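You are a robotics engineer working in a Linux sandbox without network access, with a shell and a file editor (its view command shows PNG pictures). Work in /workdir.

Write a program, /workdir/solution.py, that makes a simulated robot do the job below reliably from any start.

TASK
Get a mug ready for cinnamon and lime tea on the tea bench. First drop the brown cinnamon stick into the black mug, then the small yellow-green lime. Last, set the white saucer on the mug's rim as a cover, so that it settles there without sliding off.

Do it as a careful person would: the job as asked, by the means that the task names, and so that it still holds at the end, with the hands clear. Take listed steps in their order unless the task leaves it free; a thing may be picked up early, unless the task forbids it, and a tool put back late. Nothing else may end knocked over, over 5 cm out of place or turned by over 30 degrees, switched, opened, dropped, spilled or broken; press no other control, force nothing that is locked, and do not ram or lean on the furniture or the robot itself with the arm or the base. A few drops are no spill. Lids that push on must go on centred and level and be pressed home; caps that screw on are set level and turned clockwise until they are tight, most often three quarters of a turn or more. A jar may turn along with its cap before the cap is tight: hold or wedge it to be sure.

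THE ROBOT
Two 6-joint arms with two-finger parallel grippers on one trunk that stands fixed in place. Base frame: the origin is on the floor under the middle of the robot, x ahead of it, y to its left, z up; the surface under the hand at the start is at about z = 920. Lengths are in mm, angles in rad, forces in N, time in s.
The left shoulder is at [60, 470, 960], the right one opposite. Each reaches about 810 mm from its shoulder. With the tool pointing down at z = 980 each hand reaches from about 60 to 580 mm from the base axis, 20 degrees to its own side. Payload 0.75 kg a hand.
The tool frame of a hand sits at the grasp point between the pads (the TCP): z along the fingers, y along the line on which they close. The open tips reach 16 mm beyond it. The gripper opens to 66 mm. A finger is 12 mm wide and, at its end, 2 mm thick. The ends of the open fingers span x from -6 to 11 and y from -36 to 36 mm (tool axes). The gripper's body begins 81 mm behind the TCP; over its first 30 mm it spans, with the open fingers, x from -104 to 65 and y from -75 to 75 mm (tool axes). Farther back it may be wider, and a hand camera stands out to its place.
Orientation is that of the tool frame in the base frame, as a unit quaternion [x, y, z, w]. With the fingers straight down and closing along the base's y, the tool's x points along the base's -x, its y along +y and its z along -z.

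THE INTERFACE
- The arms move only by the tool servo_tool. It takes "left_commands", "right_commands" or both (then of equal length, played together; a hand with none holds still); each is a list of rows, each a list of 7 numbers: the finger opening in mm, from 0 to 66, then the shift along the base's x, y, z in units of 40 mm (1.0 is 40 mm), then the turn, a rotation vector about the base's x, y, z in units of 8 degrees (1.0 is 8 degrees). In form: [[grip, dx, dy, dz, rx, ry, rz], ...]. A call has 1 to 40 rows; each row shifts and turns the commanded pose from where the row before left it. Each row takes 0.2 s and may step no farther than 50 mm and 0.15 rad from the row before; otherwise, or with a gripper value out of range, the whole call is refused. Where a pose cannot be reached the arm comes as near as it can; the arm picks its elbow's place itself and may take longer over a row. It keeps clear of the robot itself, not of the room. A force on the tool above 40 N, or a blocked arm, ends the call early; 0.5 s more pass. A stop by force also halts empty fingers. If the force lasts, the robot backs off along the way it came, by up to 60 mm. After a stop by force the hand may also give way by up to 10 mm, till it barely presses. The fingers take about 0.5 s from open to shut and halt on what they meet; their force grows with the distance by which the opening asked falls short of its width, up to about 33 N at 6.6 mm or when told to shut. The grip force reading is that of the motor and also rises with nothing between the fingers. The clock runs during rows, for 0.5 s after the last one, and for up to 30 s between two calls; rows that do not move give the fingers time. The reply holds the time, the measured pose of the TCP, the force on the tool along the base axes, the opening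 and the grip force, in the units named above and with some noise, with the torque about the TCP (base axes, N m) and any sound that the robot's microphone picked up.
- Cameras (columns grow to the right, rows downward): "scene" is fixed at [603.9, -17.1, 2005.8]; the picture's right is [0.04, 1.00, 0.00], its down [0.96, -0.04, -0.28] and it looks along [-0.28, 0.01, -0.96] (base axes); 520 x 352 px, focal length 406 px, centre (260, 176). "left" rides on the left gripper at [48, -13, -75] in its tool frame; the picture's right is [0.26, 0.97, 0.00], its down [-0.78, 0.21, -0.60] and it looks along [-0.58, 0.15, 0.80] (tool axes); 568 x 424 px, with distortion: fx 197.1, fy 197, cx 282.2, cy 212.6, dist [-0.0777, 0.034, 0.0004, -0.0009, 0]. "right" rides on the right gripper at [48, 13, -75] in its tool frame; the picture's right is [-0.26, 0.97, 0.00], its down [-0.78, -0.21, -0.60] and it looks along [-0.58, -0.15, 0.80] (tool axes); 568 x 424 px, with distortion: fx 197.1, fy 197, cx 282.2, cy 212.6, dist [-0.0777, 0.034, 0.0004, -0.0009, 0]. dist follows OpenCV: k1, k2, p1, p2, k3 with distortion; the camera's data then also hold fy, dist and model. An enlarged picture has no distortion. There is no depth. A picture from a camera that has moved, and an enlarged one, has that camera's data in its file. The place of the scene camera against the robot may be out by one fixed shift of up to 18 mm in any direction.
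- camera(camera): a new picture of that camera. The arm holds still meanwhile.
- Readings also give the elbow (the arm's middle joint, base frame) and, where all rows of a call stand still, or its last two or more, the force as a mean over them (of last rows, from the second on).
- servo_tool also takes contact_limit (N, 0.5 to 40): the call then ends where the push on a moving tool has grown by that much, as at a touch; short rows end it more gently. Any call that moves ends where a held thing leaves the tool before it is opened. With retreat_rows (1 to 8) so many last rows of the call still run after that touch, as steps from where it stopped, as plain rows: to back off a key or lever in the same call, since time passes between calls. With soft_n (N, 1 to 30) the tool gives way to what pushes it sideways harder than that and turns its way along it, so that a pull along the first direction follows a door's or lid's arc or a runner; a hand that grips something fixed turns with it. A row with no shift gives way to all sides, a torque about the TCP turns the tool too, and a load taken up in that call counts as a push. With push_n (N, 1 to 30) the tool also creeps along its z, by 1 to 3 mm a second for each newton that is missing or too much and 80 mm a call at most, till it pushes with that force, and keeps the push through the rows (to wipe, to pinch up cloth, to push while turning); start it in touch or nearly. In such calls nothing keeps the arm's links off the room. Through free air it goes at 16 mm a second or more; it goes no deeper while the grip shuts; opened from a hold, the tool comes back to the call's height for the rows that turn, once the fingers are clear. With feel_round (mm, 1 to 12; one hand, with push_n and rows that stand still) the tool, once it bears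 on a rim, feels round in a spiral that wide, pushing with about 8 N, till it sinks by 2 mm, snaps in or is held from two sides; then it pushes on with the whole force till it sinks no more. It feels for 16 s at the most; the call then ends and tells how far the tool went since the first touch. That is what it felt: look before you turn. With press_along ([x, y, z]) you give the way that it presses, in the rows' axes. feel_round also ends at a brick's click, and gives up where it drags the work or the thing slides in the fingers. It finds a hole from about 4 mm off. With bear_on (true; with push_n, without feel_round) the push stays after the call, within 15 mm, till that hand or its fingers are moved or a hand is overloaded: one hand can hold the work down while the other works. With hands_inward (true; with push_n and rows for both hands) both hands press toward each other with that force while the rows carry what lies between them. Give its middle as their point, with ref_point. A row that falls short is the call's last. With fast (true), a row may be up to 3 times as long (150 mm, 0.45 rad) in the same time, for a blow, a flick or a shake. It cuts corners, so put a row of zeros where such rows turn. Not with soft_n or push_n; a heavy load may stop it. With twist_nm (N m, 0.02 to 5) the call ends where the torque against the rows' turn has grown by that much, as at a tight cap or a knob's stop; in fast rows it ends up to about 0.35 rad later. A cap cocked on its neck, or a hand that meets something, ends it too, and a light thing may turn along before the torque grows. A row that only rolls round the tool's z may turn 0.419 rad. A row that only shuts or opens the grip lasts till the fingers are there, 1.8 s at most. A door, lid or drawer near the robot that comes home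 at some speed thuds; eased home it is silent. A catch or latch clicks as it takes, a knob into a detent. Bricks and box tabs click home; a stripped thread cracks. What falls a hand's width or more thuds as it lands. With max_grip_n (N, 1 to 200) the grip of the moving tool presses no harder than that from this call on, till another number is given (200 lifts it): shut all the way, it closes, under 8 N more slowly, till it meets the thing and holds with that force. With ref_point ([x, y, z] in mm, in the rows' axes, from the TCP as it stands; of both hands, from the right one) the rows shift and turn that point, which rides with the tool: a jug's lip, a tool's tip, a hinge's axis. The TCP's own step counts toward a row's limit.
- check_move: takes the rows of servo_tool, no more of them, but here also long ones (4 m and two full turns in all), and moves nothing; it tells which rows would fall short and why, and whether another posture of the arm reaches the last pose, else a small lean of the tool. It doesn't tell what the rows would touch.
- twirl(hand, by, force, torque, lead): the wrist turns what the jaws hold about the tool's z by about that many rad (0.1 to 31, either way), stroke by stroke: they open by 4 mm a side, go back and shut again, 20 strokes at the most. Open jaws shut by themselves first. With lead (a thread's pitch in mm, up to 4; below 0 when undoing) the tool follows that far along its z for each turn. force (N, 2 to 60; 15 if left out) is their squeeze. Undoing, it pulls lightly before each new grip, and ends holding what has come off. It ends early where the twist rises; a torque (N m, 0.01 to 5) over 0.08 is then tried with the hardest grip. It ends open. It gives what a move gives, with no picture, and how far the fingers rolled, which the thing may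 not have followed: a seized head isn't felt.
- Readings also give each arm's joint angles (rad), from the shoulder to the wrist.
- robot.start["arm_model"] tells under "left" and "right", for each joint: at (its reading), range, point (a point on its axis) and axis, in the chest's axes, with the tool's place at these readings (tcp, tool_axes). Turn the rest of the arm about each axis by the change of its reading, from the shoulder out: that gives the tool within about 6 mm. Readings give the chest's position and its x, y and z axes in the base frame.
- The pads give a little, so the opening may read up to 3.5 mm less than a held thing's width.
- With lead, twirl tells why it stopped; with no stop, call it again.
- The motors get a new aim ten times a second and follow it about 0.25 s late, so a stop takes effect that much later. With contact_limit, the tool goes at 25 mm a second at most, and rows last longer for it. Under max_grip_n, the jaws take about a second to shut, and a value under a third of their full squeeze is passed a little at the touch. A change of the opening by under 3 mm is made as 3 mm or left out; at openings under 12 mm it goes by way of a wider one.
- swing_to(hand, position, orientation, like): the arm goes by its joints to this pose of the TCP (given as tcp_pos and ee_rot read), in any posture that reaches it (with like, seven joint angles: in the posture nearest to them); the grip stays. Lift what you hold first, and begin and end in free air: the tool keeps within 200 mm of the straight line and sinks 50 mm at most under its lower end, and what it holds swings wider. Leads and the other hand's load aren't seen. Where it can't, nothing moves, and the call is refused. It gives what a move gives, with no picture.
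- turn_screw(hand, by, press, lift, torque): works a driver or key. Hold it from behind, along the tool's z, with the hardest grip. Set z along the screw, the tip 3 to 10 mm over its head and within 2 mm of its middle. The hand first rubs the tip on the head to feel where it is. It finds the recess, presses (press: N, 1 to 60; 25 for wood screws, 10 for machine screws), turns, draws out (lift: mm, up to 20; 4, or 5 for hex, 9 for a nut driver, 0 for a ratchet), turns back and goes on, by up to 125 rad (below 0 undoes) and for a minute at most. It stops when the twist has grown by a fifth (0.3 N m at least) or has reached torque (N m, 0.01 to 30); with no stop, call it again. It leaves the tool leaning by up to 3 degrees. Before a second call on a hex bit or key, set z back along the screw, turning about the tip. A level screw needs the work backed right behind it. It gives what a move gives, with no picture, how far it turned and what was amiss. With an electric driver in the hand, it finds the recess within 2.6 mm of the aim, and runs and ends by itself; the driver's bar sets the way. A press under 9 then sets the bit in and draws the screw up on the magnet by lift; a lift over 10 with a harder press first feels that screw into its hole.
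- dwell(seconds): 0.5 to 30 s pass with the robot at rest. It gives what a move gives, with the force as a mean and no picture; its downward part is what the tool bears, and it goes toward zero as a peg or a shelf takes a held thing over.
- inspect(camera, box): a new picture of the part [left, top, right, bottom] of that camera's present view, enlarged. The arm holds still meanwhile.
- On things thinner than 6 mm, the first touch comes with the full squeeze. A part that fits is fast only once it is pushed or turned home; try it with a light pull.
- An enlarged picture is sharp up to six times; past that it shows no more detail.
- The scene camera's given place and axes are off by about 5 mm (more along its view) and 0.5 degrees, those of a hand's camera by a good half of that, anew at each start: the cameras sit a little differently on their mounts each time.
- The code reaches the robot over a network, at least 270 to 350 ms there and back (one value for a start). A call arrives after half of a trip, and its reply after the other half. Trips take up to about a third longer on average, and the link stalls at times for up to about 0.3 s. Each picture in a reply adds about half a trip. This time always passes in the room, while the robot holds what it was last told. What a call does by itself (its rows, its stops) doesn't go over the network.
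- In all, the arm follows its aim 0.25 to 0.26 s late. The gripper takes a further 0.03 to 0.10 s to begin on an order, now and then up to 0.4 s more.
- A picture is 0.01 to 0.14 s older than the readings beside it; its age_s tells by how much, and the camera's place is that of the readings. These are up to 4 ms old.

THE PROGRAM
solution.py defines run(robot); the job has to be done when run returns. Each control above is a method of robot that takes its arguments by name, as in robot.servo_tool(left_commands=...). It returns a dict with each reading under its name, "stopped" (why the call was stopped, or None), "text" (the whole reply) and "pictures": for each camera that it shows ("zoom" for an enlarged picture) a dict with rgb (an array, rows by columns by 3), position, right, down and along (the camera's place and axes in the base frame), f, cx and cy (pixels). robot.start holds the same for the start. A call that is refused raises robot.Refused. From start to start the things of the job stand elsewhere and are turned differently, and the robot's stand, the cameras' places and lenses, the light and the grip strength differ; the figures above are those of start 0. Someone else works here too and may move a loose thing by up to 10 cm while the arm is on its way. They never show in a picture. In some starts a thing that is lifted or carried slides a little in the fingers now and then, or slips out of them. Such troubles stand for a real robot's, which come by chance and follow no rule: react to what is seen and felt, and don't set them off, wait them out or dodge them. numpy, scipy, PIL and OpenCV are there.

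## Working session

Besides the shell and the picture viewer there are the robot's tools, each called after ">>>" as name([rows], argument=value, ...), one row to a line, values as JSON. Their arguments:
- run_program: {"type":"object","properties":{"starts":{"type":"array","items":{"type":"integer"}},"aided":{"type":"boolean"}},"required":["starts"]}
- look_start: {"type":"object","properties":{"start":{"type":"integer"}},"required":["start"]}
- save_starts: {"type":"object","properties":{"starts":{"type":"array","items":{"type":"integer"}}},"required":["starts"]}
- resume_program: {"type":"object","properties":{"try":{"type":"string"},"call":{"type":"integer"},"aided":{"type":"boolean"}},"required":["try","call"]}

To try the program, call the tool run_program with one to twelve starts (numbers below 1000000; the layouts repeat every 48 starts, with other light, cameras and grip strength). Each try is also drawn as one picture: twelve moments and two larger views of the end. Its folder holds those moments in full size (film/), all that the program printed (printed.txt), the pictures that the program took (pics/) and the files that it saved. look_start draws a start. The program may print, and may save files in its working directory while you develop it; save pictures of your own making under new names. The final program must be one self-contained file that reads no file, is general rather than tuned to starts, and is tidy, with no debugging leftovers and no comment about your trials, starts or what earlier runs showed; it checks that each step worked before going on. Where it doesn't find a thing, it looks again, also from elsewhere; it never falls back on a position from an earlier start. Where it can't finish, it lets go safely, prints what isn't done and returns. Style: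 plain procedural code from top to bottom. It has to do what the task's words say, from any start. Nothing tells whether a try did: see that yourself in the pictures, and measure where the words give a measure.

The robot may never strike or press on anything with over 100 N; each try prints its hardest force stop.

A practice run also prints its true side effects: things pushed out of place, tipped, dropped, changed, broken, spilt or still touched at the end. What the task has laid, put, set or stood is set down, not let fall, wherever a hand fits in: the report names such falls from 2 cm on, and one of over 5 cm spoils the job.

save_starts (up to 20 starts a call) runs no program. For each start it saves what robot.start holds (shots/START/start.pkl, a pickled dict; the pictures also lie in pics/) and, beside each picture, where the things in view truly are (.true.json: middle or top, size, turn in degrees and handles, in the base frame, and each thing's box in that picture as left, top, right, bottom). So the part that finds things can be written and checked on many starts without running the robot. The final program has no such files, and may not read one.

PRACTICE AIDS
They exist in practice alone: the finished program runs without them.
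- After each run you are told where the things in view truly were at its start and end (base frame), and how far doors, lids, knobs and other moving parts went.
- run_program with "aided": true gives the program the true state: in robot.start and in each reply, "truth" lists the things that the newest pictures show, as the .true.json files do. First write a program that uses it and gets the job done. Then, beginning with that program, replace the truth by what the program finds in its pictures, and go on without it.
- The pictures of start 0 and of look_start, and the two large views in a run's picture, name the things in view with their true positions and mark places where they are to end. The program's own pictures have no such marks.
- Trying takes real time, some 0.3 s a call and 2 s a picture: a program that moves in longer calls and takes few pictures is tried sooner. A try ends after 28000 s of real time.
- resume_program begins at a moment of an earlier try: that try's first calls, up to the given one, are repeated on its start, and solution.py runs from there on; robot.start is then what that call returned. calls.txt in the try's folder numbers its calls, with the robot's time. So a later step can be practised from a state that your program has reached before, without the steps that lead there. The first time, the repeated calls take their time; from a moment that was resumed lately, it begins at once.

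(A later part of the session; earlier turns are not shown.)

```bash
cd /workdir; cat src/3_vision.py src/4_plan.py
```

```text
# ---------------------------------------------------------------- pictures

def project(pic, points):
    """Pixel coordinates of points in the base frame."""
    d = (points - pic['position']) @ np.array([pic['right'], pic['down'], pic['along']]).T
    x, y = (d[..., k] / np.maximum(d[..., 2], 1.0) for k in (0, 1))
    k1, k2, p1, p2, _ = pic.get('dist', np.zeros(5))
    r2 = x * x + y * y
    gain = 1 + k1 * r2 + k2 * r2 * r2
    x, y = (x * gain + 2 * p1 * x * y + p2 * (r2 + 2 * x * x),
            y * gain + 2 * p2 * x * y + p1 * (r2 + 2 * y * y))
    return np.stack([pic['cx'] + pic['f'] * x, pic['cy'] + pic.get('fy', pic['f']) * y], -1)


def sample(pic, image, points):
    """An image's values where the picture shows a grid of points; zero outside of it."""
    uv = np.clip(project(pic, points) - 0.5, -9, 9999).astype(np.float32)
    return cv2.remap(image.astype(np.float32), uv[..., 0], uv[..., 1], cv2.INTER_LINEAR)


def level_grid(centre, span):
    """Points 1 mm apart on the level square that reaches span mm to each side of centre."""
    steps = np.arange(-span, span + 1.0)
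    return centre + np.stack(np.meshgrid(steps, steps, [0.0], indexing='ij'), -1)[:, :, 0]


def circle(centre, normal, radius, count=120):
    a = unit(np.cross(SIDE, normal))
    angles = np.linspace(0, 2 * np.pi, count, endpoint=False)[:, None]
    return centre + radius * (np.cos(angles) * a + np.sin(angles) * np.cross(normal, a))


def at_height(pic, point, z):
    """Where the line of sight to a point passes this height."""
    ray = point - pic['position']
    return pic['position'] + ray * (z - pic['position'][2]) / ray[2]


def enlarge(robot, camera, pic, centre, span):
    """A new, enlarged picture of what lies within span mm of centre; pic is the camera's plain view."""
    size = np.array(pic['rgb'].shape[1::-1], float)
    uv = project(pic, circle(centre, UP, span))
    half = size / 2 * np.clip((np.ptp(uv, axis=0) / size).max(), 1 / 6, 1)
    middle = np.clip((uv.min(0) + uv.max(0)) / 2, half, size - half)
    box = np.clip([middle - half, middle + half], 0, size)
    return robot.inspect(camera=camera, box=box.ravel().tolist())['pictures']['zoom']


def scene_zoom(robot, centre, span):
    return enlarge(robot, 'scene', robot.start['pictures']['scene'], centre, span)


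def scene_mosaic(robot):
    """The scene camera's whole view, three times enlarged, joined from the tiles that show the bench."""
    plain = robot.camera(camera='scene')['pictures']['scene']
    pic = dict(plain, rgb=cv2.resize(plain['rgb'], None, fx=3, fy=3),
               f=3 * plain['f'], cx=3 * plain['cx'], cy=3 * plain['cy'])
    size = np.array(plain['rgb'].shape[1::-1]) / 3
    bench = project(plain, np.array([(x, y, BENCH) for x in range(240, 800, 20) for y in range(-500, 500, 20)]))
    for corner in [size * (i, j) for i in range(3) for j in range(3)]:
        if np.all((bench > corner) & (bench < corner + size), axis=1).any():
            tile = robot.inspect(camera='scene', box=[*corner, *corner + size])['pictures']['zoom']
            k = pic['f'] / tile['f']
            shift = np.array([[k, 0, pic['cx'] - k * tile['cx']], [0, k, pic['cy'] - k * tile['cy']]])
            cv2.warpAffine(tile['rgb'], shift, pic['rgb'].shape[1::-1], pic['rgb'], borderMode=cv2.BORDER_TRANSPARENT)
    return pic


# ---------------------------------------------------------------- finding things
# Each finder searches span mm round a guess. A find is a misfit (the less the better), the
# feature's place, with the distance from the camera reckoned from its size, and a direction:
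# along the stick, or normal to a circle.

def tint(name, rgb):
    """How much browner (for the stick) or greener (for the lime) each colour is than most of them."""
    usual = np.median(rgb[rgb.sum(-1) > 0], axis=0) + 5 if rgb.any() else np.ones(3)
    red, green, blue = np.moveaxis(rgb * usual.mean() / usual, -1, 0)
    greener = 0.5 * (green - blue) - np.maximum(red - green, 0) - 0.08 * green
    return greener if name == LIME else 0.6 * (red - blue) - 2 * np.maximum(greener, 0)


def patches(grid, score):
    """Middle, long direction, length, width and cells of the patches where a score stands out."""
    for level in (10, 17, 28):
        mask = cv2.morphologyEx((cv2.blur(score, (2, 2)) > level).astype(np.uint8), cv2.MORPH_OPEN, np.ones((2, 2)))
        count, labels, stats, _ = cv2.connectedComponentsWithStats(cv2.morphologyEx(mask, cv2.MORPH_CLOSE, np.ones((7, 7))))
        for k in range(1, count):
            if 350 < stats[k, cv2.CC_STAT_AREA] < 4500:
                cells = labels == k
                points = grid[cells]
                ways = np.linalg.eigh(np.cov(points.T))[1][:, :0:-1]
                low, high = np.percentile((points - points.mean(0)) @ ways, [0.5, 99.5], axis=0)
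                yield points.mean(0) + ways @ (low + high) / 2, ways[:, 0], *(high - low + 1), cells


def by_size(pic, point, ratio):
    return pic['position'] + (point - pic['position']) * ratio


def find_stick(pic, guess, span):
    grid = level_grid(guess, span + 45)
    rgb = sample(pic, pic['rgb'], grid)
    for middle, way, length, width, cells in patches(grid, tint(STICK, rgb)):
        red, _, blue = np.median(rgb[cells], axis=0)
        orange, ragged = 0.43 - blue / red, 0.75 - cells.sum() / (length * width)
        odd = abs(length / width - 6) / 3 + max(0, orange) / 0.12 + max(0, ragged) / 0.2 + max(0, 130 - red) / 60
        yield odd, by_size(pic, middle, STICK_LENGTH / length), way


def find_lime(pic, guess, span):
    grid = level_grid(guess, span + 30)
    for middle, _, length, width, cells in patches(grid, tint(LIME, sample(pic, pic['rgb'], grid))):
        slant = abs(unit(middle - pic['position'])[2])
        ragged = 0.7 - cells.sum() / (length * width)
        odd = abs(length * slant / width - 1) / 0.4 + max(0, ragged) / 0.15
        yield odd, by_size(pic, middle, LIME_WIDTH / np.sqrt(length * width * slant)), UP


def ring_mean(image, inner, outer):
    steps = np.arange(-60, 61)
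    radii = np.hypot(*np.meshgrid(steps, steps))
    kernel = ((radii >= inner) & (radii <= outer)).astype(np.float32)
    return cv2.filter2D(image, -1, kernel / kernel.sum())


def peaks(grid, score, span, count):
    best = (score == maximum_filter(score, 31)) & (score > 0)
    best &= np.abs(grid - grid.mean((0, 1))).max(-1) <= span
    return grid[best][np.argsort(-score[best])[:count]]


def fit_circle(pic, pixels, centre, normal, radius, slack):
    """The circle in space that runs through most of these pixels, and the share of it that they cover.

    The guess may be off by about slack mm.
    """
    tilt_axes = circle(np.zeros(3), normal, 1, 4)[:2]
    per_mm = pic['f'] / np.linalg.norm(centre - pic['position'])

    def outline(x):
        return project(pic, circle(centre + x[:3], unit(normal + x[3:] @ tilt_axes), radius, 240))

    def misfit(x, scale):
        uv = outline(x)
        nearest = cKDTree(uv).query(pixels)[1]
        along = (np.roll(uv, 1, 0) - np.roll(uv, -1, 0))[nearest]
        off = pixels - uv[nearest]
        across = (off[:, 0] * along[:, 1] - off[:, 1] * along[:, 0]) / (np.linalg.norm(along, axis=1) + 1e-9)
        return np.append(np.arctan(across / per_mm / scale), 5 * x[3:])

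    x = np.zeros(5)
    for scale in np.geomspace(slack, 1.5, 3):
        x = least_squares(misfit, x, args=(scale,), x_scale=[3, 3, 3, 0.05, 0.05], max_nfev=25).x
    cover = np.mean(cKDTree(pixels).query(outline(x))[0] < per_mm + 1)
    return centre + x[:3], unit(normal + x[3:] @ tilt_axes), cover


def gold_line(pic):
    """A mask of thin yellow lines on white."""
    rgb = pic['rgb'].astype(np.float32)
    ground = cv2.morphologyEx(rgb, cv2.MORPH_CLOSE, np.ones((13, 13)))
    dip = ground - rgb
    return (ground.min(-1) > 130) & (dip[..., 2] > 1.4 * dip[..., 0] + 22) & (rgb[..., 0] > rgb[..., 2] + 15)


def fit_ring(pic, mask, centre, normal, slack):
    """The saucer's gold ring near a guess: one find or none."""
    pixels = np.argwhere(mask)[:, ::-1] + 0.5
    if len(pixels):
        per_mm = pic['f'] / np.linalg.norm(centre - pic['position'])
        gaps = cKDTree(project(pic, circle(centre, normal, RING_RADIUS))).query(pixels)[0]
        pixels = pixels[gaps < 2 * slack * per_mm]
    if len(pixels) > 60:
        centre, normal, cover = fit_circle(pic, pixels[::1 + len(pixels) // 900], centre, normal, RING_RADIUS, slack)
        yield (1 - cover) / 0.7, centre, normal


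def find_saucer(pic, guess, span):
    grid, mask = level_grid(guess, span + 60), gold_line(pic)
    score = ring_mean(sample(pic, mask, grid), RING_RADIUS - 5, RING_RADIUS + 5)
    for peak in peaks(grid, score, span, 2):
        yield from fit_ring(pic, mask, peak, UP, 7)


def find_mug(pic, guess, span):
    """The mug is told by the sharp step from its pale inside to its black rim."""
    grid, grey = level_grid(guess, span + 45), pic['rgb'].mean(-1)
    light = np.log(grey + 15)
    view = sample(pic, light, grid)
    view[view == 0] = np.median(light)
    score = ring_mean(view, MOUTH_RADIUS - 6, MOUTH_RADIUS - 1) - ring_mean(view, MOUTH_RADIUS + 1, MOUTH_RADIUS + 4)
    for centre in peaks(grid, score, span, 2 + span // 70):
        normal = UP
        for slack in (8, 4, 2):
            radii = MOUTH_RADIUS + np.arange(-slack, slack + 0.1, 0.25)
            spokes = np.stack([circle(centre, normal, radius) for radius in radii], 1)
            fall = -gaussian_filter1d(sample(pic, grey, spokes), 2, axis=1, order=1, mode='nearest')
            edge = spokes[np.arange(len(spokes)), fall.argmax(1)][fall.max(1) > 2]
            if len(edge) < 30:
                break
            centre, normal, cover = fit_circle(pic, project(pic, edge), centre, normal, MOUTH_RADIUS, slack)
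        else:
            inside, rim = (sample(pic, light, circle(centre, normal, MOUTH_RADIUS + d)[None]) for d in (-3, 2))
            white = np.median(sample(pic, pic['rgb'].min(-1), circle(centre, normal, MOUTH_RADIUS / 2)[None]))
            yield (1 - min(cover, np.mean(inside - rim > 0.3))) / 0.65 + max(0, white - 215) / 70, centre, normal


FINDER = {STICK: find_stick, LIME: find_lime, MUG: find_mug, SAUCER: find_saucer}


def find(pic, name, guess, span):
    """Place and direction of the best find of a thing at about the guess's height, or None."""
    best, least = None, 1.5
    for odd, place, way in FINDER[name](pic, guess, span):
        doubt = 30 + DEPTH_DOUBT[name] * np.linalg.norm(place - pic['position'])
        total = odd + abs(place[2] - guess[2]) / doubt + (name != STICK) * np.linalg.norm(way - UP) / 0.3
        total += np.linalg.norm(flat(place - guess)) / 200 if span < 200 else 0
        if odd < 1 and total < least:
            best, least = (place, way), total
    return best


def shows_inside(pic, name, mouth):
    """Whether the stick's or the lime's colour is seen through the mug's mouth."""
    disc = np.stack([circle(mouth, UP, radius) for radius in np.sqrt(np.linspace(9, 32 ** 2, 30))])
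    return np.mean(tint(name, sample(pic, pic['rgb'], disc)) > 26) > 0.025
# ---------------------------------------------------------------- choosing poses
# A choice is a cost (0 is ideal), a position and an orientation of the tool.

NO_CHOICE = (np.inf, None, None)
RELAY_COST = 45


def cheapest(choices):
    return min(choices, key=lambda choice: choice[0], default=NO_CHOICE)


def strain(hand, pos, rot):
    """The cost of a pose near the end of the arm's reach or with the wrist twisted far."""
    q = joints_for(hand, pos, rot)
    if q is None:
        return np.inf
    spare = np.linalg.norm(UPPER_ARM) + FOREARM - np.linalg.norm(pos - HAND * rot[:, 2] - SHOULDER[hand])
    return 1.5 * max(0, 35 - spare) + 30 * max(0, abs(q[3]) - 0.6) + 15 * max(0, abs(q[5]) - 2.5)


def crowding(pos, rot, spared):
    """The cost of the hand coming near the bench, the other things or the utensils behind the mug."""
    corners = pos + HAND_CORNERS @ rot.T
    cost = 0
    for name, (place, _) in places.items():
        if name not in spared:
            radius, top = OUTLINE[name]
            gap = np.maximum(np.linalg.norm(flat(corners - place), axis=1) - radius, corners[:, 2] - top).min()
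            cost += 2 * max(0, 25 - gap)
    body = corners[HAND_CORNERS[:, 2] < -50]
    cost += 3 * max(0, BENCH + 35 - body[:, 2].min())
    behind = body[body[:, 2] < BENCH + 125, 0] - (places[MUG][0][0] - 60)
    return cost + 0.4 * behind.max(initial=0)


def holding_at(hand, point, hold, pitch, roll):
    """The pose, facing away from the shoulder, that brings hold (in the tool's axes) to a point."""
    pos = point
    for _ in range(3):
        rot = facing(hand, pos, pitch, roll)
        pos = point - rot @ hold
    return pos, rot


def aligned(hand, pos, own, seen, pitch, roll):
    """The tool facing pos, pitched and rolled so that own (in its axes) points the way of seen."""
    angles = least_squares(lambda x: facing(hand, pos, *x) @ own - seen, [pitch, roll]).x
    return facing(hand, pos, *angles)


def pinch_roll(hand):
    """The roll that sets one finger over the other, with the hand's camera on the upper side."""
    return -90 if hand == 'left' else 90


def grasps(hand, name, place, way):
    """The ways to take a thing. Each ends with a fingertip just on the bench."""
    if name == STICK:
        # The tool leans toward the end that will hang down into the mug, and sideways if it must.
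        for end in (unit(flat(way)), -unit(flat(way))):
            for lean, side in product((25, 15, 35), (0, 10, -10, 20, -20)):
                rot = turn(end, np.radians(side)) @ pointing(end, 90 - lean)
                tips = [[x, y, 16] for x in (-6, 6) for y in (-OPENING[STICK] / 2, OPENING[STICK] / 2)] @ rot.T
                depth = (tips[:, 2].min() + HEIGHT[STICK] - BENCH) / rot[2, 2]
                yield 0.6 * abs(lean - 25) + 1.2 * abs(side), place - 5 * end - depth * rot[:, 2], rot
    elif name == LIME:
        for pitch, roll in product((65, 75, 55, 45), (0, 30, -30, 60, -60)):
            pos, rot = holding_at(hand, place, np.zeros(3), pitch, roll)
            yield 0.6 * abs(pitch - 65) + 0.2 * abs(roll) + 150 * abs(rot[2, 1]), pos, rot
    else:
        # One finger goes under the near rim, the other over it.
        roll = pinch_roll(hand)
        pos, rot = holding_at(hand, place, np.array([0, 28.4 * np.sign(roll), 37.5]), 47, roll)
        yield 0, pos, aligned(hand, pos, UP @ rot, way, 47, roll)


def best_grasp(hand, name, place, way, like=None):
    choices = []
    for cost, pos, rot in grasps(hand, name, place, way):
        cost += strain(hand, pos, rot) + 0.2 * strain(hand, pos - LOOKS[name][-1] * rot[:, 2], rot)
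        if like is not None:
            cost += 25 * np.linalg.norm(rot - like)
        if cost < np.inf:
            choices.append((cost + crowding(pos, rot, [name]), pos, rot))
    return cheapest(choices)


def best_drop(hand, name, mouth, roll=165):
    """The pose to let go in over the mouth. It is rolled so that the hand's camera looks in from above."""
    if name == SAUCER:
        pos, rot = holding_at(hand, mouth, np.array([0, 28 * np.sign(pinch_roll(hand)), 39]), 32, pinch_roll(hand))
        return strain(hand, pos, rot) + 0.3 * strain(hand, pos + UP * 70, rot), pos, rot
    choices = []
    for pitch, height in product(range(15, 61, 5), (0, 14)):
        pos, rot = holding_at(hand, mouth + UP * (RELEASE[name] + height), np.array([0, 0, 10.0 if name == STICK else 4]), pitch, roll)
        cost = strain(hand, pos, rot) + 0.3 * strain(hand, flat(pos) + UP * (mouth[2] + APPROACH[name]), rot)
        cost += 0.5 * abs(pitch - (35 if name == STICK else 50)) + 0.5 * height - 6
        choices.append((cost + crowding(pos, rot, [name, MUG]), pos, rot))
    return cheapest(choices)


def route_costs(hand, name):
    """The cost of this hand bringing a held thing to the mug itself, and of leaving that to the other."""
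    mouth = places[MUG][0]
    return best_drop(hand, name, mouth)[0], best_drop(OTHER[hand], name, mouth)[0] + RELAY_COST


def best_hand(name):
    cost, hand = min((best_grasp(hand, name, *places[name])[0] + min(route_costs(hand, name)), hand) for hand in arms)
    if cost == np.inf:
        raise Trouble(f'no hand can bring the {name} to the mug')
    return hand


def best_spot(hand, name, taker):
    """The pose that sets a held thing down as it lay before, on a free spot where the taker can get it."""
    old_pos, old_rot = arms[hand]['grasp']
    old_place, old_way = places[name]
    heading = np.arctan2(*outward(hand, old_pos)[1::-1])
    front = min(place[0] for place, _ in places.values())
    best = NO_CHOICE
    for x, y in product(range(380, 561, 30), range(-270, 271, 30)):
        spot = np.array([x, y, old_place[2]])
        room = min(np.linalg.norm(flat(spot - place)) - OUTLINE[other][0] - OUTLINE[name][0]
                   for other, (place, _) in places.items() if other != name)
        for extra in range(0, 360, 20) if name == STICK else [0]:
            yaw = turn(UP, np.arctan2(*outward(hand, spot)[1::-1]) - heading + np.radians(extra))
            pos, rot = spot + yaw @ (old_pos - old_place), yaw @ old_rot
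            cost = strain(hand, pos, rot) + 3 * max(0, 45 - room) + 0.1 * max(0, front - x)
            if room > 15 and cost < best[0]:
                cost += crowding(pos, rot, [name]) + best_grasp(taker, name, spot, yaw @ old_way)[0]
                best = cheapest([best, (cost, pos, rot)])
    return best
```

```bash
cd /workdir; cat src/5_steps.py; cat dev/debug.py dev/lib.py dev/show.sh dev/build.sh
```

```text
# ---------------------------------------------------------------- looking

def hand_picture(robot, hand):
    return robot.camera(camera=hand)['pictures'][hand]


def look(robot, hand, name, guess, span):
    """Place and direction of a thing, by the hand's camera and as the hand's readings have it."""
    pic = hand_picture(robot, hand)
    found = find(pic, name, guess, span)
    if not found or np.linalg.norm(flat(found[0] - guess)) > span + 15:
        raise Trouble(f'the {name} is not where it was')
    place, way = found
    if name == STICK:       # its length tells little of its distance, as it is seen at a slant
        place = at_height(pic, place, HEIGHT[STICK] + np.clip(0.4 * (place[2] - HEIGHT[STICK]), -8, 8))
    if name == SAUCER:      # it lies level, so its tilt is the tilt of the hand beyond its readings
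        place = arms[hand]['pos'] + righting(way) @ (place - arms[hand]['pos'])
    return place, way


def search(robot, name, mouth):
    """Look over the bench with the cameras of the free hands. True if the thing lies in the mug."""
    for hand in [hand for hand in arms if not arms[hand]['holds']]:
        side = np.sign(SHOULDER[hand][1])
        for x, y in ((330, 250), (330, 50), (450, 100), (480, 280)):
            pos = np.array([x, side * y, TRAVEL_HEIGHT + 10])
            travel(robot, hand, pos, facing(hand, pos, 45, 165))
            pic = hand_picture(robot, hand)
            middle = at_height(pic, pic['position'] + pic['along'], HEIGHT[name])
            found = find(pic, name, middle, 260)
            if found and (mouth is None or np.linalg.norm(flat(found[0] - mouth)) > MOUTH_RADIUS):
                places[name] = at_height(pic, found[0], HEIGHT[name]), found[1]
                park(robot, hand)
                return
        park(robot, hand)
    raise Trouble(f'the {name} is not to be seen')


def survey(robot, names):
    """Note where the scene camera sees these things now. Returns the picture and those that it missed."""
    pic, missed = scene_mosaic(robot), []
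    for name in names:
        found = find(pic, name, np.array([500, 0, HEIGHT[name]]), 500)
        if found:
            places[name] = at_height(pic, found[0], HEIGHT[name]), found[1]
        else:
            missed.append(name)
    return pic, missed


# ---------------------------------------------------------------- steps

def pick(robot, hand, name):
    """Take a thing from the bench, aiming anew with each look on the way down."""
    arm = arms[hand]
    place, way = places[name]
    _, pos, rot = best_grasp(hand, name, place, way if name == STICK else UP)
    set_grip(robot, hand, OPENING[name])
    travel(robot, hand, pos - LOOKS[name][0] * rot[:, 2], rot)
    span = 60
    for short in LOOKS[name] + LOOKS[name][-1:] * 2:
        settle(robot, hand, drawn_in(hand, pos - short * rot[:, 2], rot), rot)
        before, (place, way) = place, look(robot, hand, name, place, span)
        cost, pos, rot = best_grasp(hand, name, place, way, like=rot)
        if cost == np.inf:
            raise Trouble(f'the {hand} hand cannot reach the {name}')
        if short == LOOKS[name][-1] and np.linalg.norm(flat(place - before)) < 8:
            break
        span = 30
    touch_down(robot, hand, pos, rot, rot[:, 2], 12 if name == STICK else 9)
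    if name == SAUCER:
        drive(robot, hand, arm['pos'] + 11 * outward(hand, pos), rot, step=4, learn=False)
    else:
        drive(robot, hand, arm['pos'] + UP * (4 if name == LIME else 1), rot, learn=False)
    set_grip(robot, hand, 0, SQUEEZE[name])
    if not holding(hand, name):
        raise Trouble(f'the grasp missed the {name}')
    arm.update(holds=name, grasp=(arm['pos'], rot))
    places[name] = place, way
    if name == SAUCER:
        pos = arm['pos'] + UP * 45
        drive(robot, hand, pos, facing(hand, pos, 36, pinch_roll(hand)), step=8)
    else:
        drive(robot, hand, drawn_in(hand, arm['pos'] + UP * 50, rot), rot, step=10)


def withdraw(robot, hand):
    """Take the open hand back along its fingers, then up and out of the way."""
    arm = arms[hand]
    if arm['pos'][2] < TRAVEL_HEIGHT - 20:
        drive(robot, hand, drawn_in(hand, arm['pos'] - 45 * arm['rot'][:, 2], arm['rot']), arm['rot'], step=8)
    rise(robot, hand)
    park(robot, hand)


def put_down(robot, hand, taker):
    """Set the held thing on the bench where the taker can get it."""
    name = arms[hand]['holds']
    cost, pos, rot = best_spot(hand, name, taker)
    if cost == np.inf:
        raise Trouble(f'there is no spot for the {name}')
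    travel(robot, hand, pos, rot)
    drive(robot, hand, drawn_in(hand, pos + UP * 40, rot), rot, step=15)
    if not touch_down(robot, hand, pos, rot, -UP, 15):
        raise Trouble(f'the {name} did not meet the bench')
    drive(robot, hand, arms[hand]['pos'] + UP, rot, learn=False)
    let_go(robot, hand, OPENING[name])
    withdraw(robot, hand)


def sight_mug(robot, hand, roll):
    """The mug's mouth, seen past the held thing from above and to one side."""
    mouth = places[MUG][0]
    for turns in range(3):
        out = outward(hand, mouth)
        pos = mouth - 100 * out - 60 * np.sign(SHOULDER[hand][1]) * np.cross(UP, out) + 95 * UP
        rot = facing(hand, pos, 48, roll)
        if turns == 0:
            travel(robot, hand, pos, rot)
        drive(robot, hand, drawn_in(hand, pos, rot), rot)
        before, mouth = mouth, look(robot, hand, MUG, mouth, 130)[0]
        mouth[2] = max(mouth[2], HEIGHT[MUG] - 8)
        places[MUG] = flat(mouth) + UP * HEIGHT[MUG], UP
        if np.linalg.norm(mouth - before) < 40:
            break
    return mouth


def drop_in(robot, hand, name):
    """Let the held stick or lime go in the mug's mouth. True if it is then seen inside."""
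    roll = 165 * np.sign(arms[hand]['q'][5] or 1)
    mouth = sight_mug(robot, hand, roll)
    cost, pos, rot = best_drop(hand, name, mouth, roll)
    if cost == np.inf:
        raise Trouble(f'the {hand} hand cannot reach the mug')
    drive(robot, hand, drawn_in(hand, flat(pos) + UP * (mouth[2] + APPROACH[name]), rot), rot, step=15)
    settle(robot, hand, drawn_in(hand, pos + UP * 12, rot), rot, step=10)
    found = find(hand_picture(robot, hand), MUG, mouth, 20)
    if found and np.linalg.norm(found[0] - mouth) < 25:
        pos, mouth = pos + found[0] - mouth, found[0]
    settle(robot, hand, drawn_in(hand, pos, rot), rot, step=8)
    let_go(robot, hand, 30 if name == STICK else 52)
    drive(robot, hand, drawn_in(hand, pos + UP * 40 - 12 * outward(hand, pos), rot), rot, step=10)
    set_grip(robot, hand, 66)
    inside = shows_inside(hand_picture(robot, hand), name, mouth)
    rise(robot, hand)
    park(robot, hand)
    return inside


def held_saucer(pic, hand):
    """The held saucer's middle and normal in the tool's axes."""
    arm, side = arms[hand], np.sign(pinch_roll(hand))
    guess = arm['pos'] + arm['rot'] @ [2, 24 * side, 44]
    finds = [find for twist in (0, 0.15, -0.15) for find in
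             fit_ring(pic, gold_line(pic), guess, arm['rot'] @ unit(np.array([twist, 0.85 * side, -0.52])), 10)]
    odd, centre, normal = cheapest(finds)
    if odd > 1:
        raise Trouble('the saucer is not held as it should be')
    return (centre - arm['pos']) @ arm['rot'], normal @ arm['rot']


def scene_ring(robot, guess, span):
    """The saucer's ring in the scene camera's view, its height reckoned from its size on the bench."""
    pic = scene_zoom(robot, guess, span + 60)
    found = find(pic, SAUCER, guess, span)
    if not found:
        raise Trouble('the scene camera does not see the saucer')
    return found


def cover(robot, hand):
    """Set the held saucer on the mug's rim. True if it is then seen to lie there centred and level."""
    arm, roll = arms[hand], pinch_roll(hand)
    mouth = places[MUG][0]
    hold, own = held_saucer(hand_picture(robot, hand), hand)
    pos, rot = holding_at(hand, mouth - 135 * outward(hand, mouth) + UP * 55, hold, 32, roll)
    rot = aligned(hand, pos, own, places[SAUCER][1], 32, roll)
    drive(robot, hand, drawn_in(hand, flat(arm['pos']) + UP * pos[2], arm['rot']), arm['rot'], step=12)
    settle(robot, hand, pos, rot, step=12)
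    pic = scene_zoom(robot, mouth, 70)
    found = find(pic, MUG, mouth, 30)
    if not found:
        raise Trouble('the mug is not where it was')
    mouth = at_height(pic, found[0], HEIGHT[MUG] + scene['rise'])
    places[MUG] = at_height(pic, found[0], HEIGHT[MUG]), UP
    ring = scene_ring(robot, arm['pos'] + arm['rot'] @ hold + UP * scene['rise'], 45)[0]
    for gap in (32, 12, 3):
        goal = mouth + UP * (RING_HEIGHT + gap)
        for _ in range(3):
            pos = arm['pos'] + goal - ring
            hold, own = held_saucer(hand_picture(robot, hand), hand)
            rot = aligned(hand, pos, own, places[SAUCER][1], 32, roll)
            pos += (arm['rot'] - rot) @ hold
            settle(robot, hand, drawn_in(hand, pos, rot), rot, step=10, within=1.5)
            ring = scene_ring(robot, goal, 20)[0]
            if np.linalg.norm(ring - goal) < (8 if gap > 20 else 3):
                break
        else:
            if np.linalg.norm(ring - goal) > 8:
                raise Trouble('the saucer does not come over the mug')
    let_go(robot, hand, 16)
    drive(robot, hand, arm['pos'] - 40 * outward(hand, mouth) + UP * 8, arm['rot'], step=6)
    withdraw(robot, hand)


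def lies_on_mug(robot):
    """Whether the saucer is seen to cover the mug."""
    goal = places[MUG][0] + UP * (RING_HEIGHT - 2 + scene['rise'])
    pic = scene_zoom(robot, goal, 90)
    found = find(pic, SAUCER, goal, 30)
    if not found or abs(found[0][2] - goal[2]) > 25:
        return False
    off = np.linalg.norm(at_height(pic, found[0], places[MUG][0][2] + RING_HEIGHT - 2) - places[MUG][0] - UP * (RING_HEIGHT - 2))
    print('off %.1f' % off, found[0] - goal, 100 * found[1][:2])
    return True


def recover(robot, name):
    """After trouble, empty hands go back to their places; one that still holds its thing draws back."""
    for hand, arm in arms.items():
        take_readings(hand, robot.dwell(seconds=0.5))
        if arm['holds'] and holding(hand, name):
            rise(robot, hand)
            back = max(0, 240 - np.linalg.norm(flat(places[MUG][0] - arm['pos'])))
            swing(robot, hand, drawn_in(hand, arm['pos'] - back * outward(hand, arm['pos']), arm['rot']), arm['rot'])
        else:
            let_go(robot, hand, arm['grip'] or OPENING[name])
            withdraw(robot, hand)


def attempt(robot, name, rest):
    """One go at bringing a thing to the mug. True once it is seen to be there."""
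    hand = next((hand for hand in arms if arms[hand]['holds']), None)
    if name == SAUCER and not hand and lies_on_mug(robot):
        return True
    pic, missed = survey(robot, [MUG] + rest + ([] if hand else [name]))
    if MUG in missed:
        search(robot, MUG, None)
    if not hand:
        if name != SAUCER and MUG not in missed and shows_inside(pic, name, places[MUG][0]):
            return True
        if name in missed:
            search(robot, name, places[MUG][0])
        if name == SAUCER:
            scene['rise'] = scene_ring(robot, places[SAUCER][0], 20)[0][2] - HEIGHT[SAUCER]
        hand = best_hand(name)
        pick(robot, hand, name)
    itself, relayed = route_costs(hand, name)
    if itself > relayed:
        put_down(robot, hand, OTHER[hand])
        return False
    if name != SAUCER:
        return drop_in(robot, hand, name)
    cover(robot, hand)
    return lies_on_mug(robot)


def run(robot):
    for hand in SHOULDER:
        arms[hand] = {'grip': robot.start[hand + '_width'], 'holds': None}
        park(robot, hand)
    to_do = [STICK, LIME, SAUCER]
    tries = 0
    while to_do and tries < 6:
        tries += 1
        try:
            if attempt(robot, to_do[0], to_do[1:]):
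                places.pop(to_do.pop(0), None)
                tries = 0
        except (Trouble, robot.Refused) as trouble:
            print(trouble)
            recover(robot, to_do[0])
    print('not done:', to_do)


# ================= debug hooks (dev builds only)
import pickle as _pk, time as _tm
np.set_printoptions(precision=1, suppress=True, linewidth=200)
_LOG = []; _T = {}; _V = open('verbose.txt', 'w')
def _v(*a): print(*a, file=_V, flush=True)
def _true(name):
    t = _T.get(name)
    if t is None: return np.full(3, np.nan)
    c = np.array(t['centre'], float)
    if name == MUG:
        y = np.radians(t['yaw']); c = c - 18 * np.array([np.cos(y), np.sin(y), 0]) + [0, 0, 49]
    if name == SAUCER: c = c + [0, 0, 6]
    return c
class _Spy:
    def __init__(s, r): s.r = r; s.start = r.start; s.Refused = r.Refused; s.n = 0
    def __getattr__(s, k):
        f = getattr(s.r, k)
        def g(**kw):
            r = f(**kw); s.n += 1
            for t in r.get('truth') or []: _T[t['name']] = t
            if r.get('stopped'): _v('STOP', s.n, k, r['stopped'], r['text'][:300])
            for c, p in (r.get('pictures') or {}).items():
                p['call'] = s.n
                if c == 'zoom' and p['f'] > 3.3 * s.start['pictures']['scene']['f']: _keep('zoom', p)
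                if c in arms: _keep('pic', p, hand=c, arm={k: v for k, v in arms[c].items()})
            return r
        return g
def _keep(kind, pic, **kw):
    p = dict(pic); p['rgb'] = cv2.imencode('.png', p['rgb'])[1]
    _LOG.append(dict(kind=kind, pic=p, truth={n: _true(n) for n in FINDER}, raw=dict(_T), **kw))
def _wrap(name, after):
    f = globals()[name]
    def g(*a, **k):
        r = f(*a, **k); after(r, *a, **k); return r
    globals()[name] = g
def _f(r, pic, name, guess, span):
    if span == 500 and name == MUG: _keep('mosaic', pic)
    _LOG.append(dict(kind='find', call=pic.get('call'), name=name, guess=guess, span=span, found=r, true=_true(name)))
    _v(' find', pic.get('call'), name, span, None if r is None else f'{r[0] - _true(name)} way {100 * r[1]}')
_wrap('find', _f)
_wrap('look', lambda r, robot, hand, name, guess, span: _v('  look', name, 'shift', r[0] - guess, 'vs true', r[0] - _true(name)))
_wrap('touch_down', lambda r, robot, hand, pos, rot, way, d: _v('touch', robot.n, r, 'past %.1f' % ((arms[hand]['pos'] - pos) @ way), 'z %.1f' % arms[hand]['pos'][2]))
_wrap('set_grip', lambda r, robot, hand, o, s=200: _v('grip', robot.n, hand, o, '->', arms[hand]['width']))
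_wrap('settle', lambda r, robot, hand, pos, rot, **k: _v('   settle', robot.n, arms[hand]['pos'] - pos, 'pitch %.0f' % np.degrees(np.arcsin(-rot[2, 2]))))
_wrap('shows_inside', lambda r, pic, name, m: _v('inside', pic.get('call'), name, r))
_wrap('held_saucer', lambda r, pic, hand: _v('held', pic.get('call'), r[0], 100 * r[1]))
_wrap('put_down', lambda r, robot, hand, taker: print('relay', end='; '))
_wrap('pick', lambda r, robot, hand, name: _v('PICKED', robot.n, hand, name))
_run = run
def run(robot):
    t0 = _tm.time(); spy = _Spy(robot)
    try: _run(spy)
    except Exception:
        import traceback; _v(traceback.format_exc()); print('CRASH', traceback.format_exc()[-300:])
    finally:
        _pk.dump(_LOG, open('log.pkl', 'wb')); print('calls', spy.n, 'real %.0fs' % (_tm.time() - t0))
import pickle,glob,sys,os
for f in('1_head','2_motion','3_vision','4_plan','5_steps'): exec(open(f'/workdir/src/{f}.py').read())
np.set_printoptions(precision=1,suppress=True,linewidth=200)
def load(run):
    L=pickle.load(open(f'/workdir/runs/{run}/log.pkl','rb')); P={}
    for e in L:
        if 'pic' in e:
            e['pic']['rgb']=cv2.imdecode(e['pic']['rgb'],1); P[e['pic']['call']]=e
    return L,P
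def crop(pic,centre,half,marks=(),text='',out=300,gamma=.7):
    u,v=project(pic,centre); k=out/(2*half); M=np.array([[k,0,(half-u)*k+(k-1)/2],[0,k,(half-v)*k+(k-1)/2]])
    im=cv2.warpAffine((255*(pic['rgb']/255)**gamma).astype(np.uint8),M,(out,out),flags=cv2.INTER_CUBIC)
    for pts,col in marks:
        for x,y in (project(pic,pts)-[u-half,v-half])*k: cv2.circle(im,(int(x),int(y)),1,col,-1)
    cv2.putText(im,text,(2,12),0,.42,(0,255,255)); return im
def sheet(tiles,cols,name='/tmp/a.png'):
    while len(tiles)%cols: tiles.append(tiles[0]*0)
    cv2.imwrite(name,np.vstack([np.hstack(tiles[i:i+cols]) for i in range(0,len(tiles),cols)])[...,::-1])
#!/bin/sh
# show.sh run pattern
grep -v "^ find.* 500\|   settle" /workdir/runs/$1/verbose.txt | cut -c1-125 | grep -E "${2:-.}"
#!/bin/sh
cd /workdir
cat src/1_head.py src/2_motion.py src/3_vision.py src/4_plan.py src/5_steps.py > solution.py
[ "$1" = debug ] && cat dev/debug.py >> solution.py
python -m pyflakes solution.py 2>/dev/null; python -c "import ast;ast.parse(open('solution.py').read())"; wc -l solution.py
```

```bash
cd /workdir; for s in 1 18; do echo == $s; sh dev/show.sh 011_start$s | head -40; done; ls runs/011_start1
```

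```text
== 1
inside 3 cinnamon stick False
grip 12 right 46 -> 46.0
 find 17 cinnamon stick 60 [-1.1  7.6  7.6] way [-96.9 -24.8  -0. ]
  look cinnamon stick shift [19.8  2.9  3. ] vs true [3.7 8.2 3. ]
 find 19 cinnamon stick 30 [-3.6  5.  10.3] way [-96.6 -25.9   0. ]
  look cinnamon stick shift [-0.3 -2.5  1.1] vs true [3.5 5.7 4.1]
touch 26 True past 2.1 z 939.8
grip 28 right 0 -> 9.9
PICKED 29 right cinnamon stick
 find 33 mug 130 [-2.4  4.1  7.3] way [-10.1  -3.2  99.4]
  look mug shift [12.6  0.1  7.3] vs true [-2.4  4.1  7.3]
 find 36 mug 20 None
grip 38 right 30 -> 29.9
grip 40 right 66 -> 66.0
inside 41 cinnamon stick False
inside 44 cinnamon stick False
 find 54 cinnamon stick 260 None
 find 56 cinnamon stick 260 None
 find 58 cinnamon stick 260 None
 find 60 cinnamon stick 260 None
 find 63 cinnamon stick 260 None
 find 65 cinnamon stick 260 None
 find 67 cinnamon stick 260 None
 find 69 cinnamon stick 260 None
grip 72 left 66.0 -> 66.0
grip 75 right 66 -> 66.0
inside 77 cinnamon stick False
 find 87 cinnamon stick 260 None
 find 89 cinnamon stick 260 None
 find 91 cinnamon stick 260 None
 find 93 cinnamon stick 260 None
 find 96 cinnamon stick 260 None
 find 98 cinnamon stick 260 None
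 find 100 cinnamon stick 260 None
 find 102 cinnamon stick 260 None
grip 105 left 66.0 -> 66.0
grip 108 right 66 -> 66.0
inside 110 cinnamon stick False
 find 120 cinnamon stick 260 None
 find 122 cinnamon stick 260 None
== 18
inside 3 cinnamon stick False
grip 11 right 46 -> 45.9
 find 15 cinnamon stick 60 [-2.3 -8.  24.8] way [13.5 99.1  0. ]
  look cinnamon stick shift [23.7 24.3  8. ] vs true [ 3.4 11.2  8. ]
 find 18 cinnamon stick 30 [-1.7 -7.6 22.5] way [12.5 99.2  0. ]
  look cinnamon stick shift [-1.2 -4.2  0. ] vs true [2.2 7.  8. ]
touch 25 True past 0.9 z 943.8
grip 27 right 0 -> 10.3
PICKED 28 right cinnamon stick
 find 32 mug 130 [-2.6 -1.   4. ] way [-4.4 -7.8 99.6]
  look mug shift [18.9 12.5  4. ] vs true [-2.6 -1.   4. ]
 find 36 mug 20 [ 3.8 -8.8  2.6] way [-4.3  3.5 99.8]
grip 40 right 30 -> 30.0
grip 42 right 66 -> 65.9
inside 43 cinnamon stick False
inside 46 cinnamon stick False
 find 55 cinnamon stick 260 None
 find 57 cinnamon stick 260 None
 find 59 cinnamon stick 260 None
 find 61 cinnamon stick 260 None
 find 64 cinnamon stick 260 None
 find 66 cinnamon stick 260 None
 find 68 cinnamon stick 260 None
 find 70 cinnamon stick 260 None
grip 73 left 65.9 -> 65.9
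grip 76 right 66 -> 65.9
inside 78 cinnamon stick False
 find 87 cinnamon stick 260 None
 find 89 cinnamon stick 260 None
 find 91 cinnamon stick 260 None
 find 93 cinnamon stick 260 None
 find 96 cinnamon stick 260 None
 find 98 cinnamon stick 260 None
 find 100 cinnamon stick 260 None
 find 102 cinnamon stick 260 None
grip 105 left 65.9 -> 65.9
grip 108 right 66 -> 65.9
inside 110 cinnamon stick False
 find 119 cinnamon stick 260 None
 find 121 cinnamon stick 260 None
calls.txt
film
film.png
log.pkl
pics
printed.txt
solution.py
verbose.txt
```

```bash
cd /workdir; for s in 8 10; do echo == $s; grep -v "^ find.* 500" runs/011_start$s/verbose.txt | cut -c1-260 | tail -n +22 | head -90; done
```

```text
== 8
PICKED 59 right cinnamon stick
 find 63 mug 130 None
grip 65 left 66.0 -> 66.0
 find 81 mug 130 [-1.1 13.7 15.9] way [-10.   -1.8  99.5]
  look mug shift [-13.2   5.2  15.9] vs true [-1.1 13.7 15.9]
grip 86 left 66.0 -> 66.0
 find 103 mug 130 [-0.9 13.6 15.8] way [-9.8 -1.8 99.5]
  look mug shift [-12.9   5.1  15.8] vs true [-0.9 13.6 15.8]
   settle 107 [-1.6 -0.  -0.7] pitch 35
 find 108 mug 20 None
   settle 111 [0.9 1.  3.1] pitch 35
grip 112 right 30 -> 30.5
grip 114 right 66 -> 66.0
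inside 115 cinnamon stick True
inside 117 lime False
grip 127 left 66 -> 66.0
   settle 130 [0.8 0.2 1.8] pitch 65
 find 131 lime 60 [1.  4.3 4.1] way [  0.   0. 100.]
  look lime shift [-12.4  -5.1   4.1] vs true [1.  4.3 4.1]
   settle 132 [ 0.6 -0.   2.3] pitch 65
 find 133 lime 30 [0.8 2.5 4. ] way [  0.   0. 100.]
  look lime shift [-0.1 -1.8 -0.1] vs true [0.8 2.5 4. ]
   settle 134 [-0.3 -0.2 -1.9] pitch 65
touch 140 True past 6.5 z 938.2
grip 142 left 0 -> 37.2
PICKED 143 left lime
 find 147 mug 130 [-2.8  2.1  3.9] way [-26.5   1.2  96.4]
  look mug shift [-14.9  -6.5   3.9] vs true [-2.8  2.1  3.9]
   settle 151 [-0.1  1.5 -1.3] pitch 50
 find 152 mug 20 None
   settle 154 [1.9 1.2 0.6] pitch 50
grip 155 left 52 -> 52.2
grip 157 left 66 -> 66.0
inside 158 lime True
 find 161 saucer 30 None
 find 172 saucer 20 [10.1  7.4  1.9] way [ -0.1   0.1 100. ]
grip 173 left 26 -> 26.0
   settle 177 [ 2.8 -1.6  5.7] pitch 47
 find 178 saucer 60 [-4.3 -1.8  0.7] way [-1.4 -3.1 99.9]
  look saucer shift [-16.6 -12.4   1.5] vs true [-5.3 -4.2  1.5]
   settle 181 [-1.  -3.1 -0.5] pitch 47
 find 182 saucer 30 [-4.1 -3.3  1.3] way [-1.4 -2.9 99.9]
  look saucer shift [ 0.7 -0.2 -0.2] vs true [-4.6 -4.4  1.4]
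   settle 184 [ 0.2 -0.4 -1.1] pitch 47
 find 185 saucer 30 [-4.3 -3.7  1.1] way [-1.3 -3.  99.9]
  look saucer shift [-0.  -0.1 -0. ] vs true [-4.6 -4.5  1.3]
   settle 186 [-0.8 -0.   0.6] pitch 47
touch 193 True past 8.3 z 940.7
grip 195 left 0 -> 4.2
PICKED 196 left saucer
held 197 [  2.  -23.3  38. ] [ 13.9 -85.7 -49.6]
   settle 201 [-1.3  0.2 -2.3] pitch 30
 find 202 mug 30 [9.8 6.8 2. ] way [ -8.5 -14.8  98.5]
 find 203 saucer 45 [11.6  6.5  0.9] way [  2.    0.1 100. ]
held 204 [  1.7 -24.3  37.6] [ 13.5 -86.  -49.1]
   settle 205 [0.5 0.5 1.3] pitch 30
 find 206 saucer 20 [11.7  7.7  0.2] way [  1.    0.1 100. ]
held 207 [  3.  -23.   39.6] [ 13.5 -86.2 -48.9]
   settle 210 [ 0.2  0.8 -0.2] pitch 30
 find 211 saucer 20 [11.9  7.8 -0.5] way [  0.2   0.4 100. ]
held 212 [  3.1 -23.3  38. ] [ 13.6 -85.9 -49.4]
   settle 215 [0.2 0.3 0.7] pitch 30
 find 216 saucer 20 [11.6  7.8  1. ] way [  1.1   0.7 100. ]
grip 217 left 16 -> 16.2
 find 222 saucer 30 [11.9  7.9  1.2] way [ 3.8 -1.4 99.9]
== 10
grip 55 right 66 -> 65.9
   settle 59 [ 0.8 -1.   2.3] pitch 65
 find 60 lime 60 [0.9 4.7 2.6] way [  0.   0. 100.]
  look lime shift [1.5 4.9 2.6] vs true [0.9 4.7 2.6]
   settle 63 [-0.8 -0.8 -0.7] pitch 65
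 find 64 lime 30 [1.1 5.  2.4] way [  0.   0. 100.]
  look lime shift [ 0.2  0.3 -0.3] vs true [1.1 5.  2.4]
   settle 66 [0.9 2.1 0.9] pitch 65
touch 71 True past 1.6 z 940.9
grip 73 right 0 -> 37.4
PICKED 74 right lime
 find 78 mug 130 [-3.4 -0.4 -0.4] way [-9.7 -4.3 99.4]
  look mug shift [-0.6  3.5 -0.4] vs true [-3.4 -0.4 -0.4]
   settle 82 [ 0.  -0.6  1.2] pitch 40
 find 83 mug 20 None
   settle 84 [-0.6  0.1 -2. ] pitch 40
grip 85 right 52 -> 52.3
grip 87 right 66 -> 65.9
inside 88 lime True
 find 91 saucer 30 None
 find 101 saucer 20 [-0.6 -3.8  4. ] way [ -0.2  -1.  100. ]
grip 102 right 26 -> 26.1
   settle 106 [-0.6  2.4  3.3] pitch 47
 find 107 saucer 60 [-1.6 -0.8  3.7] way [ 4.1 -4.  99.8]
  look saucer shift [ 2.8 -0.8  3.3] vs true [ 1.4 -3.8  3.3]
   settle 110 [ 1.3 -2.1 -0.4] pitch 47
 find 111 saucer 30 [-1.1 -1.1  3.8] way [ 4.2 -4.2 99.8]
  look saucer shift [-1.   1.2 -0.1] vs true [ 0.4 -2.6  3.1]
   settle 113 [-0.9  1.  -0.6] pitch 47
 find 114 saucer 30 [-1.4 -0.9  3.1] way [ 4.3 -4.5 99.8]
  look saucer shift [-0.7  0.5 -0.5] vs true [-0.3 -2.1  2.6]
   settle 115 [-0.2  0.6  0.4] pitch 47
touch 120 True past 4.1 z 944.6
grip 122 right 0 -> 3.1
STOP 123 servo_tool stopped in row 5 (right hand): the force on the tool passed its limit at 40 N (the readings are from after the stop); the commanded pose is now the measured one time: 192.2
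left_tcp_pos: [280.3, 469.8, 1167.7]
left_ee_rot: [-0.001, 0.997, 0.0, 0.081]
left_force: [-0.8, 0.9, 1.1]
left_moment: [0.0, -0.01, -0.02]
left_width: 65.9
left_grasp_force: 0.1
left_joint angles: [0.002, -0.496, 0.0, 1.682, 0.0, 1.794, 0.002]
left_elbow: [-30.0, 469.9, 1251.9]
right_tc
grip 125 left 65.9 -> 65.9
STOP 128 servo_tool stopped in row 4 (right hand): the force on the tool passed its limit at 40 N (the readings are from after the stop); the commanded pose is now the measured one time: 199.0
left_tcp_pos: [280.3, 469.8, 1167.7]
left_ee_rot: [-0.001, 0.997, 0.0, 0.081]
left_force: [0.3, 0.8, -0.4]
left_moment: [0.0, -0.01, 0.02]
left_width: 65.9
left_grasp_force: 0.0
left_joint angles: [0.002, -0.496, 0.0, 1.682, 0.0, 1.794, 0.002]
left_elbow: [-30.0, 469.9, 1251.9]
right_tcp
Traceback (most recent call last):
  File "solution.py", line 869, in run
    if attempt(robot, to_do[0], to_do[1:]):
       ~~~~~~~^^^^^^^^^^^^^^^^^^^^^^^^^^^^
  File "solution.py", line 849, in attempt
    pick(robot, hand, name)
    ~~~~^^^^^^^^^^^^^^^^^^^
  File "solution.py", line 911, in g
    r = f(*a, **k); after(r, *a, **k); return r
  File "solution.py", line 683, in pick
    drive(robot, hand, pos, facing(hand, pos, 36, pinch_roll(hand)), step=8)
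    ~~~~~^^^^^^^^^^^^^^^^^^^^^^^^^^^^^^^^^^^^^^^^^^^^^^^^^^^^^^^^^^^^^^^^^^^
  File "solution.py", line 157, in drive
    play(robot, hand, [[arm['grip'], *(p1 - p0) / 40, *Rotation.from_matrix(r1 @ r0.T).as_rotvec(degrees=True) / 8]
    ~~~~^^^^^^^^^^^^^^^^^^^^^^^^^^^^^^^^^^^^^^^^^^^^^^^^^^^^^^^^^^^^^^^^^^^^^^^^^^^^^^^^^^^^^^^^^^^^^^^^^^^^^^^^^^^
  File "solution.py", line 131, in play
    raise Trouble(f'the {hand} hand was stopped: {reply["stopped"]}')
<run_path>.Trouble: the right hand was stopped: stopped in row 5 (right hand): the force on the tool passed its limit at 40 N (the readings are from after the stop); the commanded pose is now the measured one

During handling of the above exception, another exception occurred:

Traceback (most recent call last):
  File "solution.py", line 929, in run
    try: _run(spy)
         ~~~~^^^^^
  File "solution.py", line 874, in run
    recover(robot, to_do[0])
    ~~~~~~~^^^^^^^^^^^^^^^^^
  File "solution.py", line 825, in recover
    rise(robot, hand)
    ~~~~^^^^^^^^^^^^^
  File "solution.py", line 226, in rise
    drive(robot, hand, drawn_in(hand, flat(arm['pos']) + UP * TRAVEL_HEIGHT, arm['rot']), arm['rot'], step=15)
```

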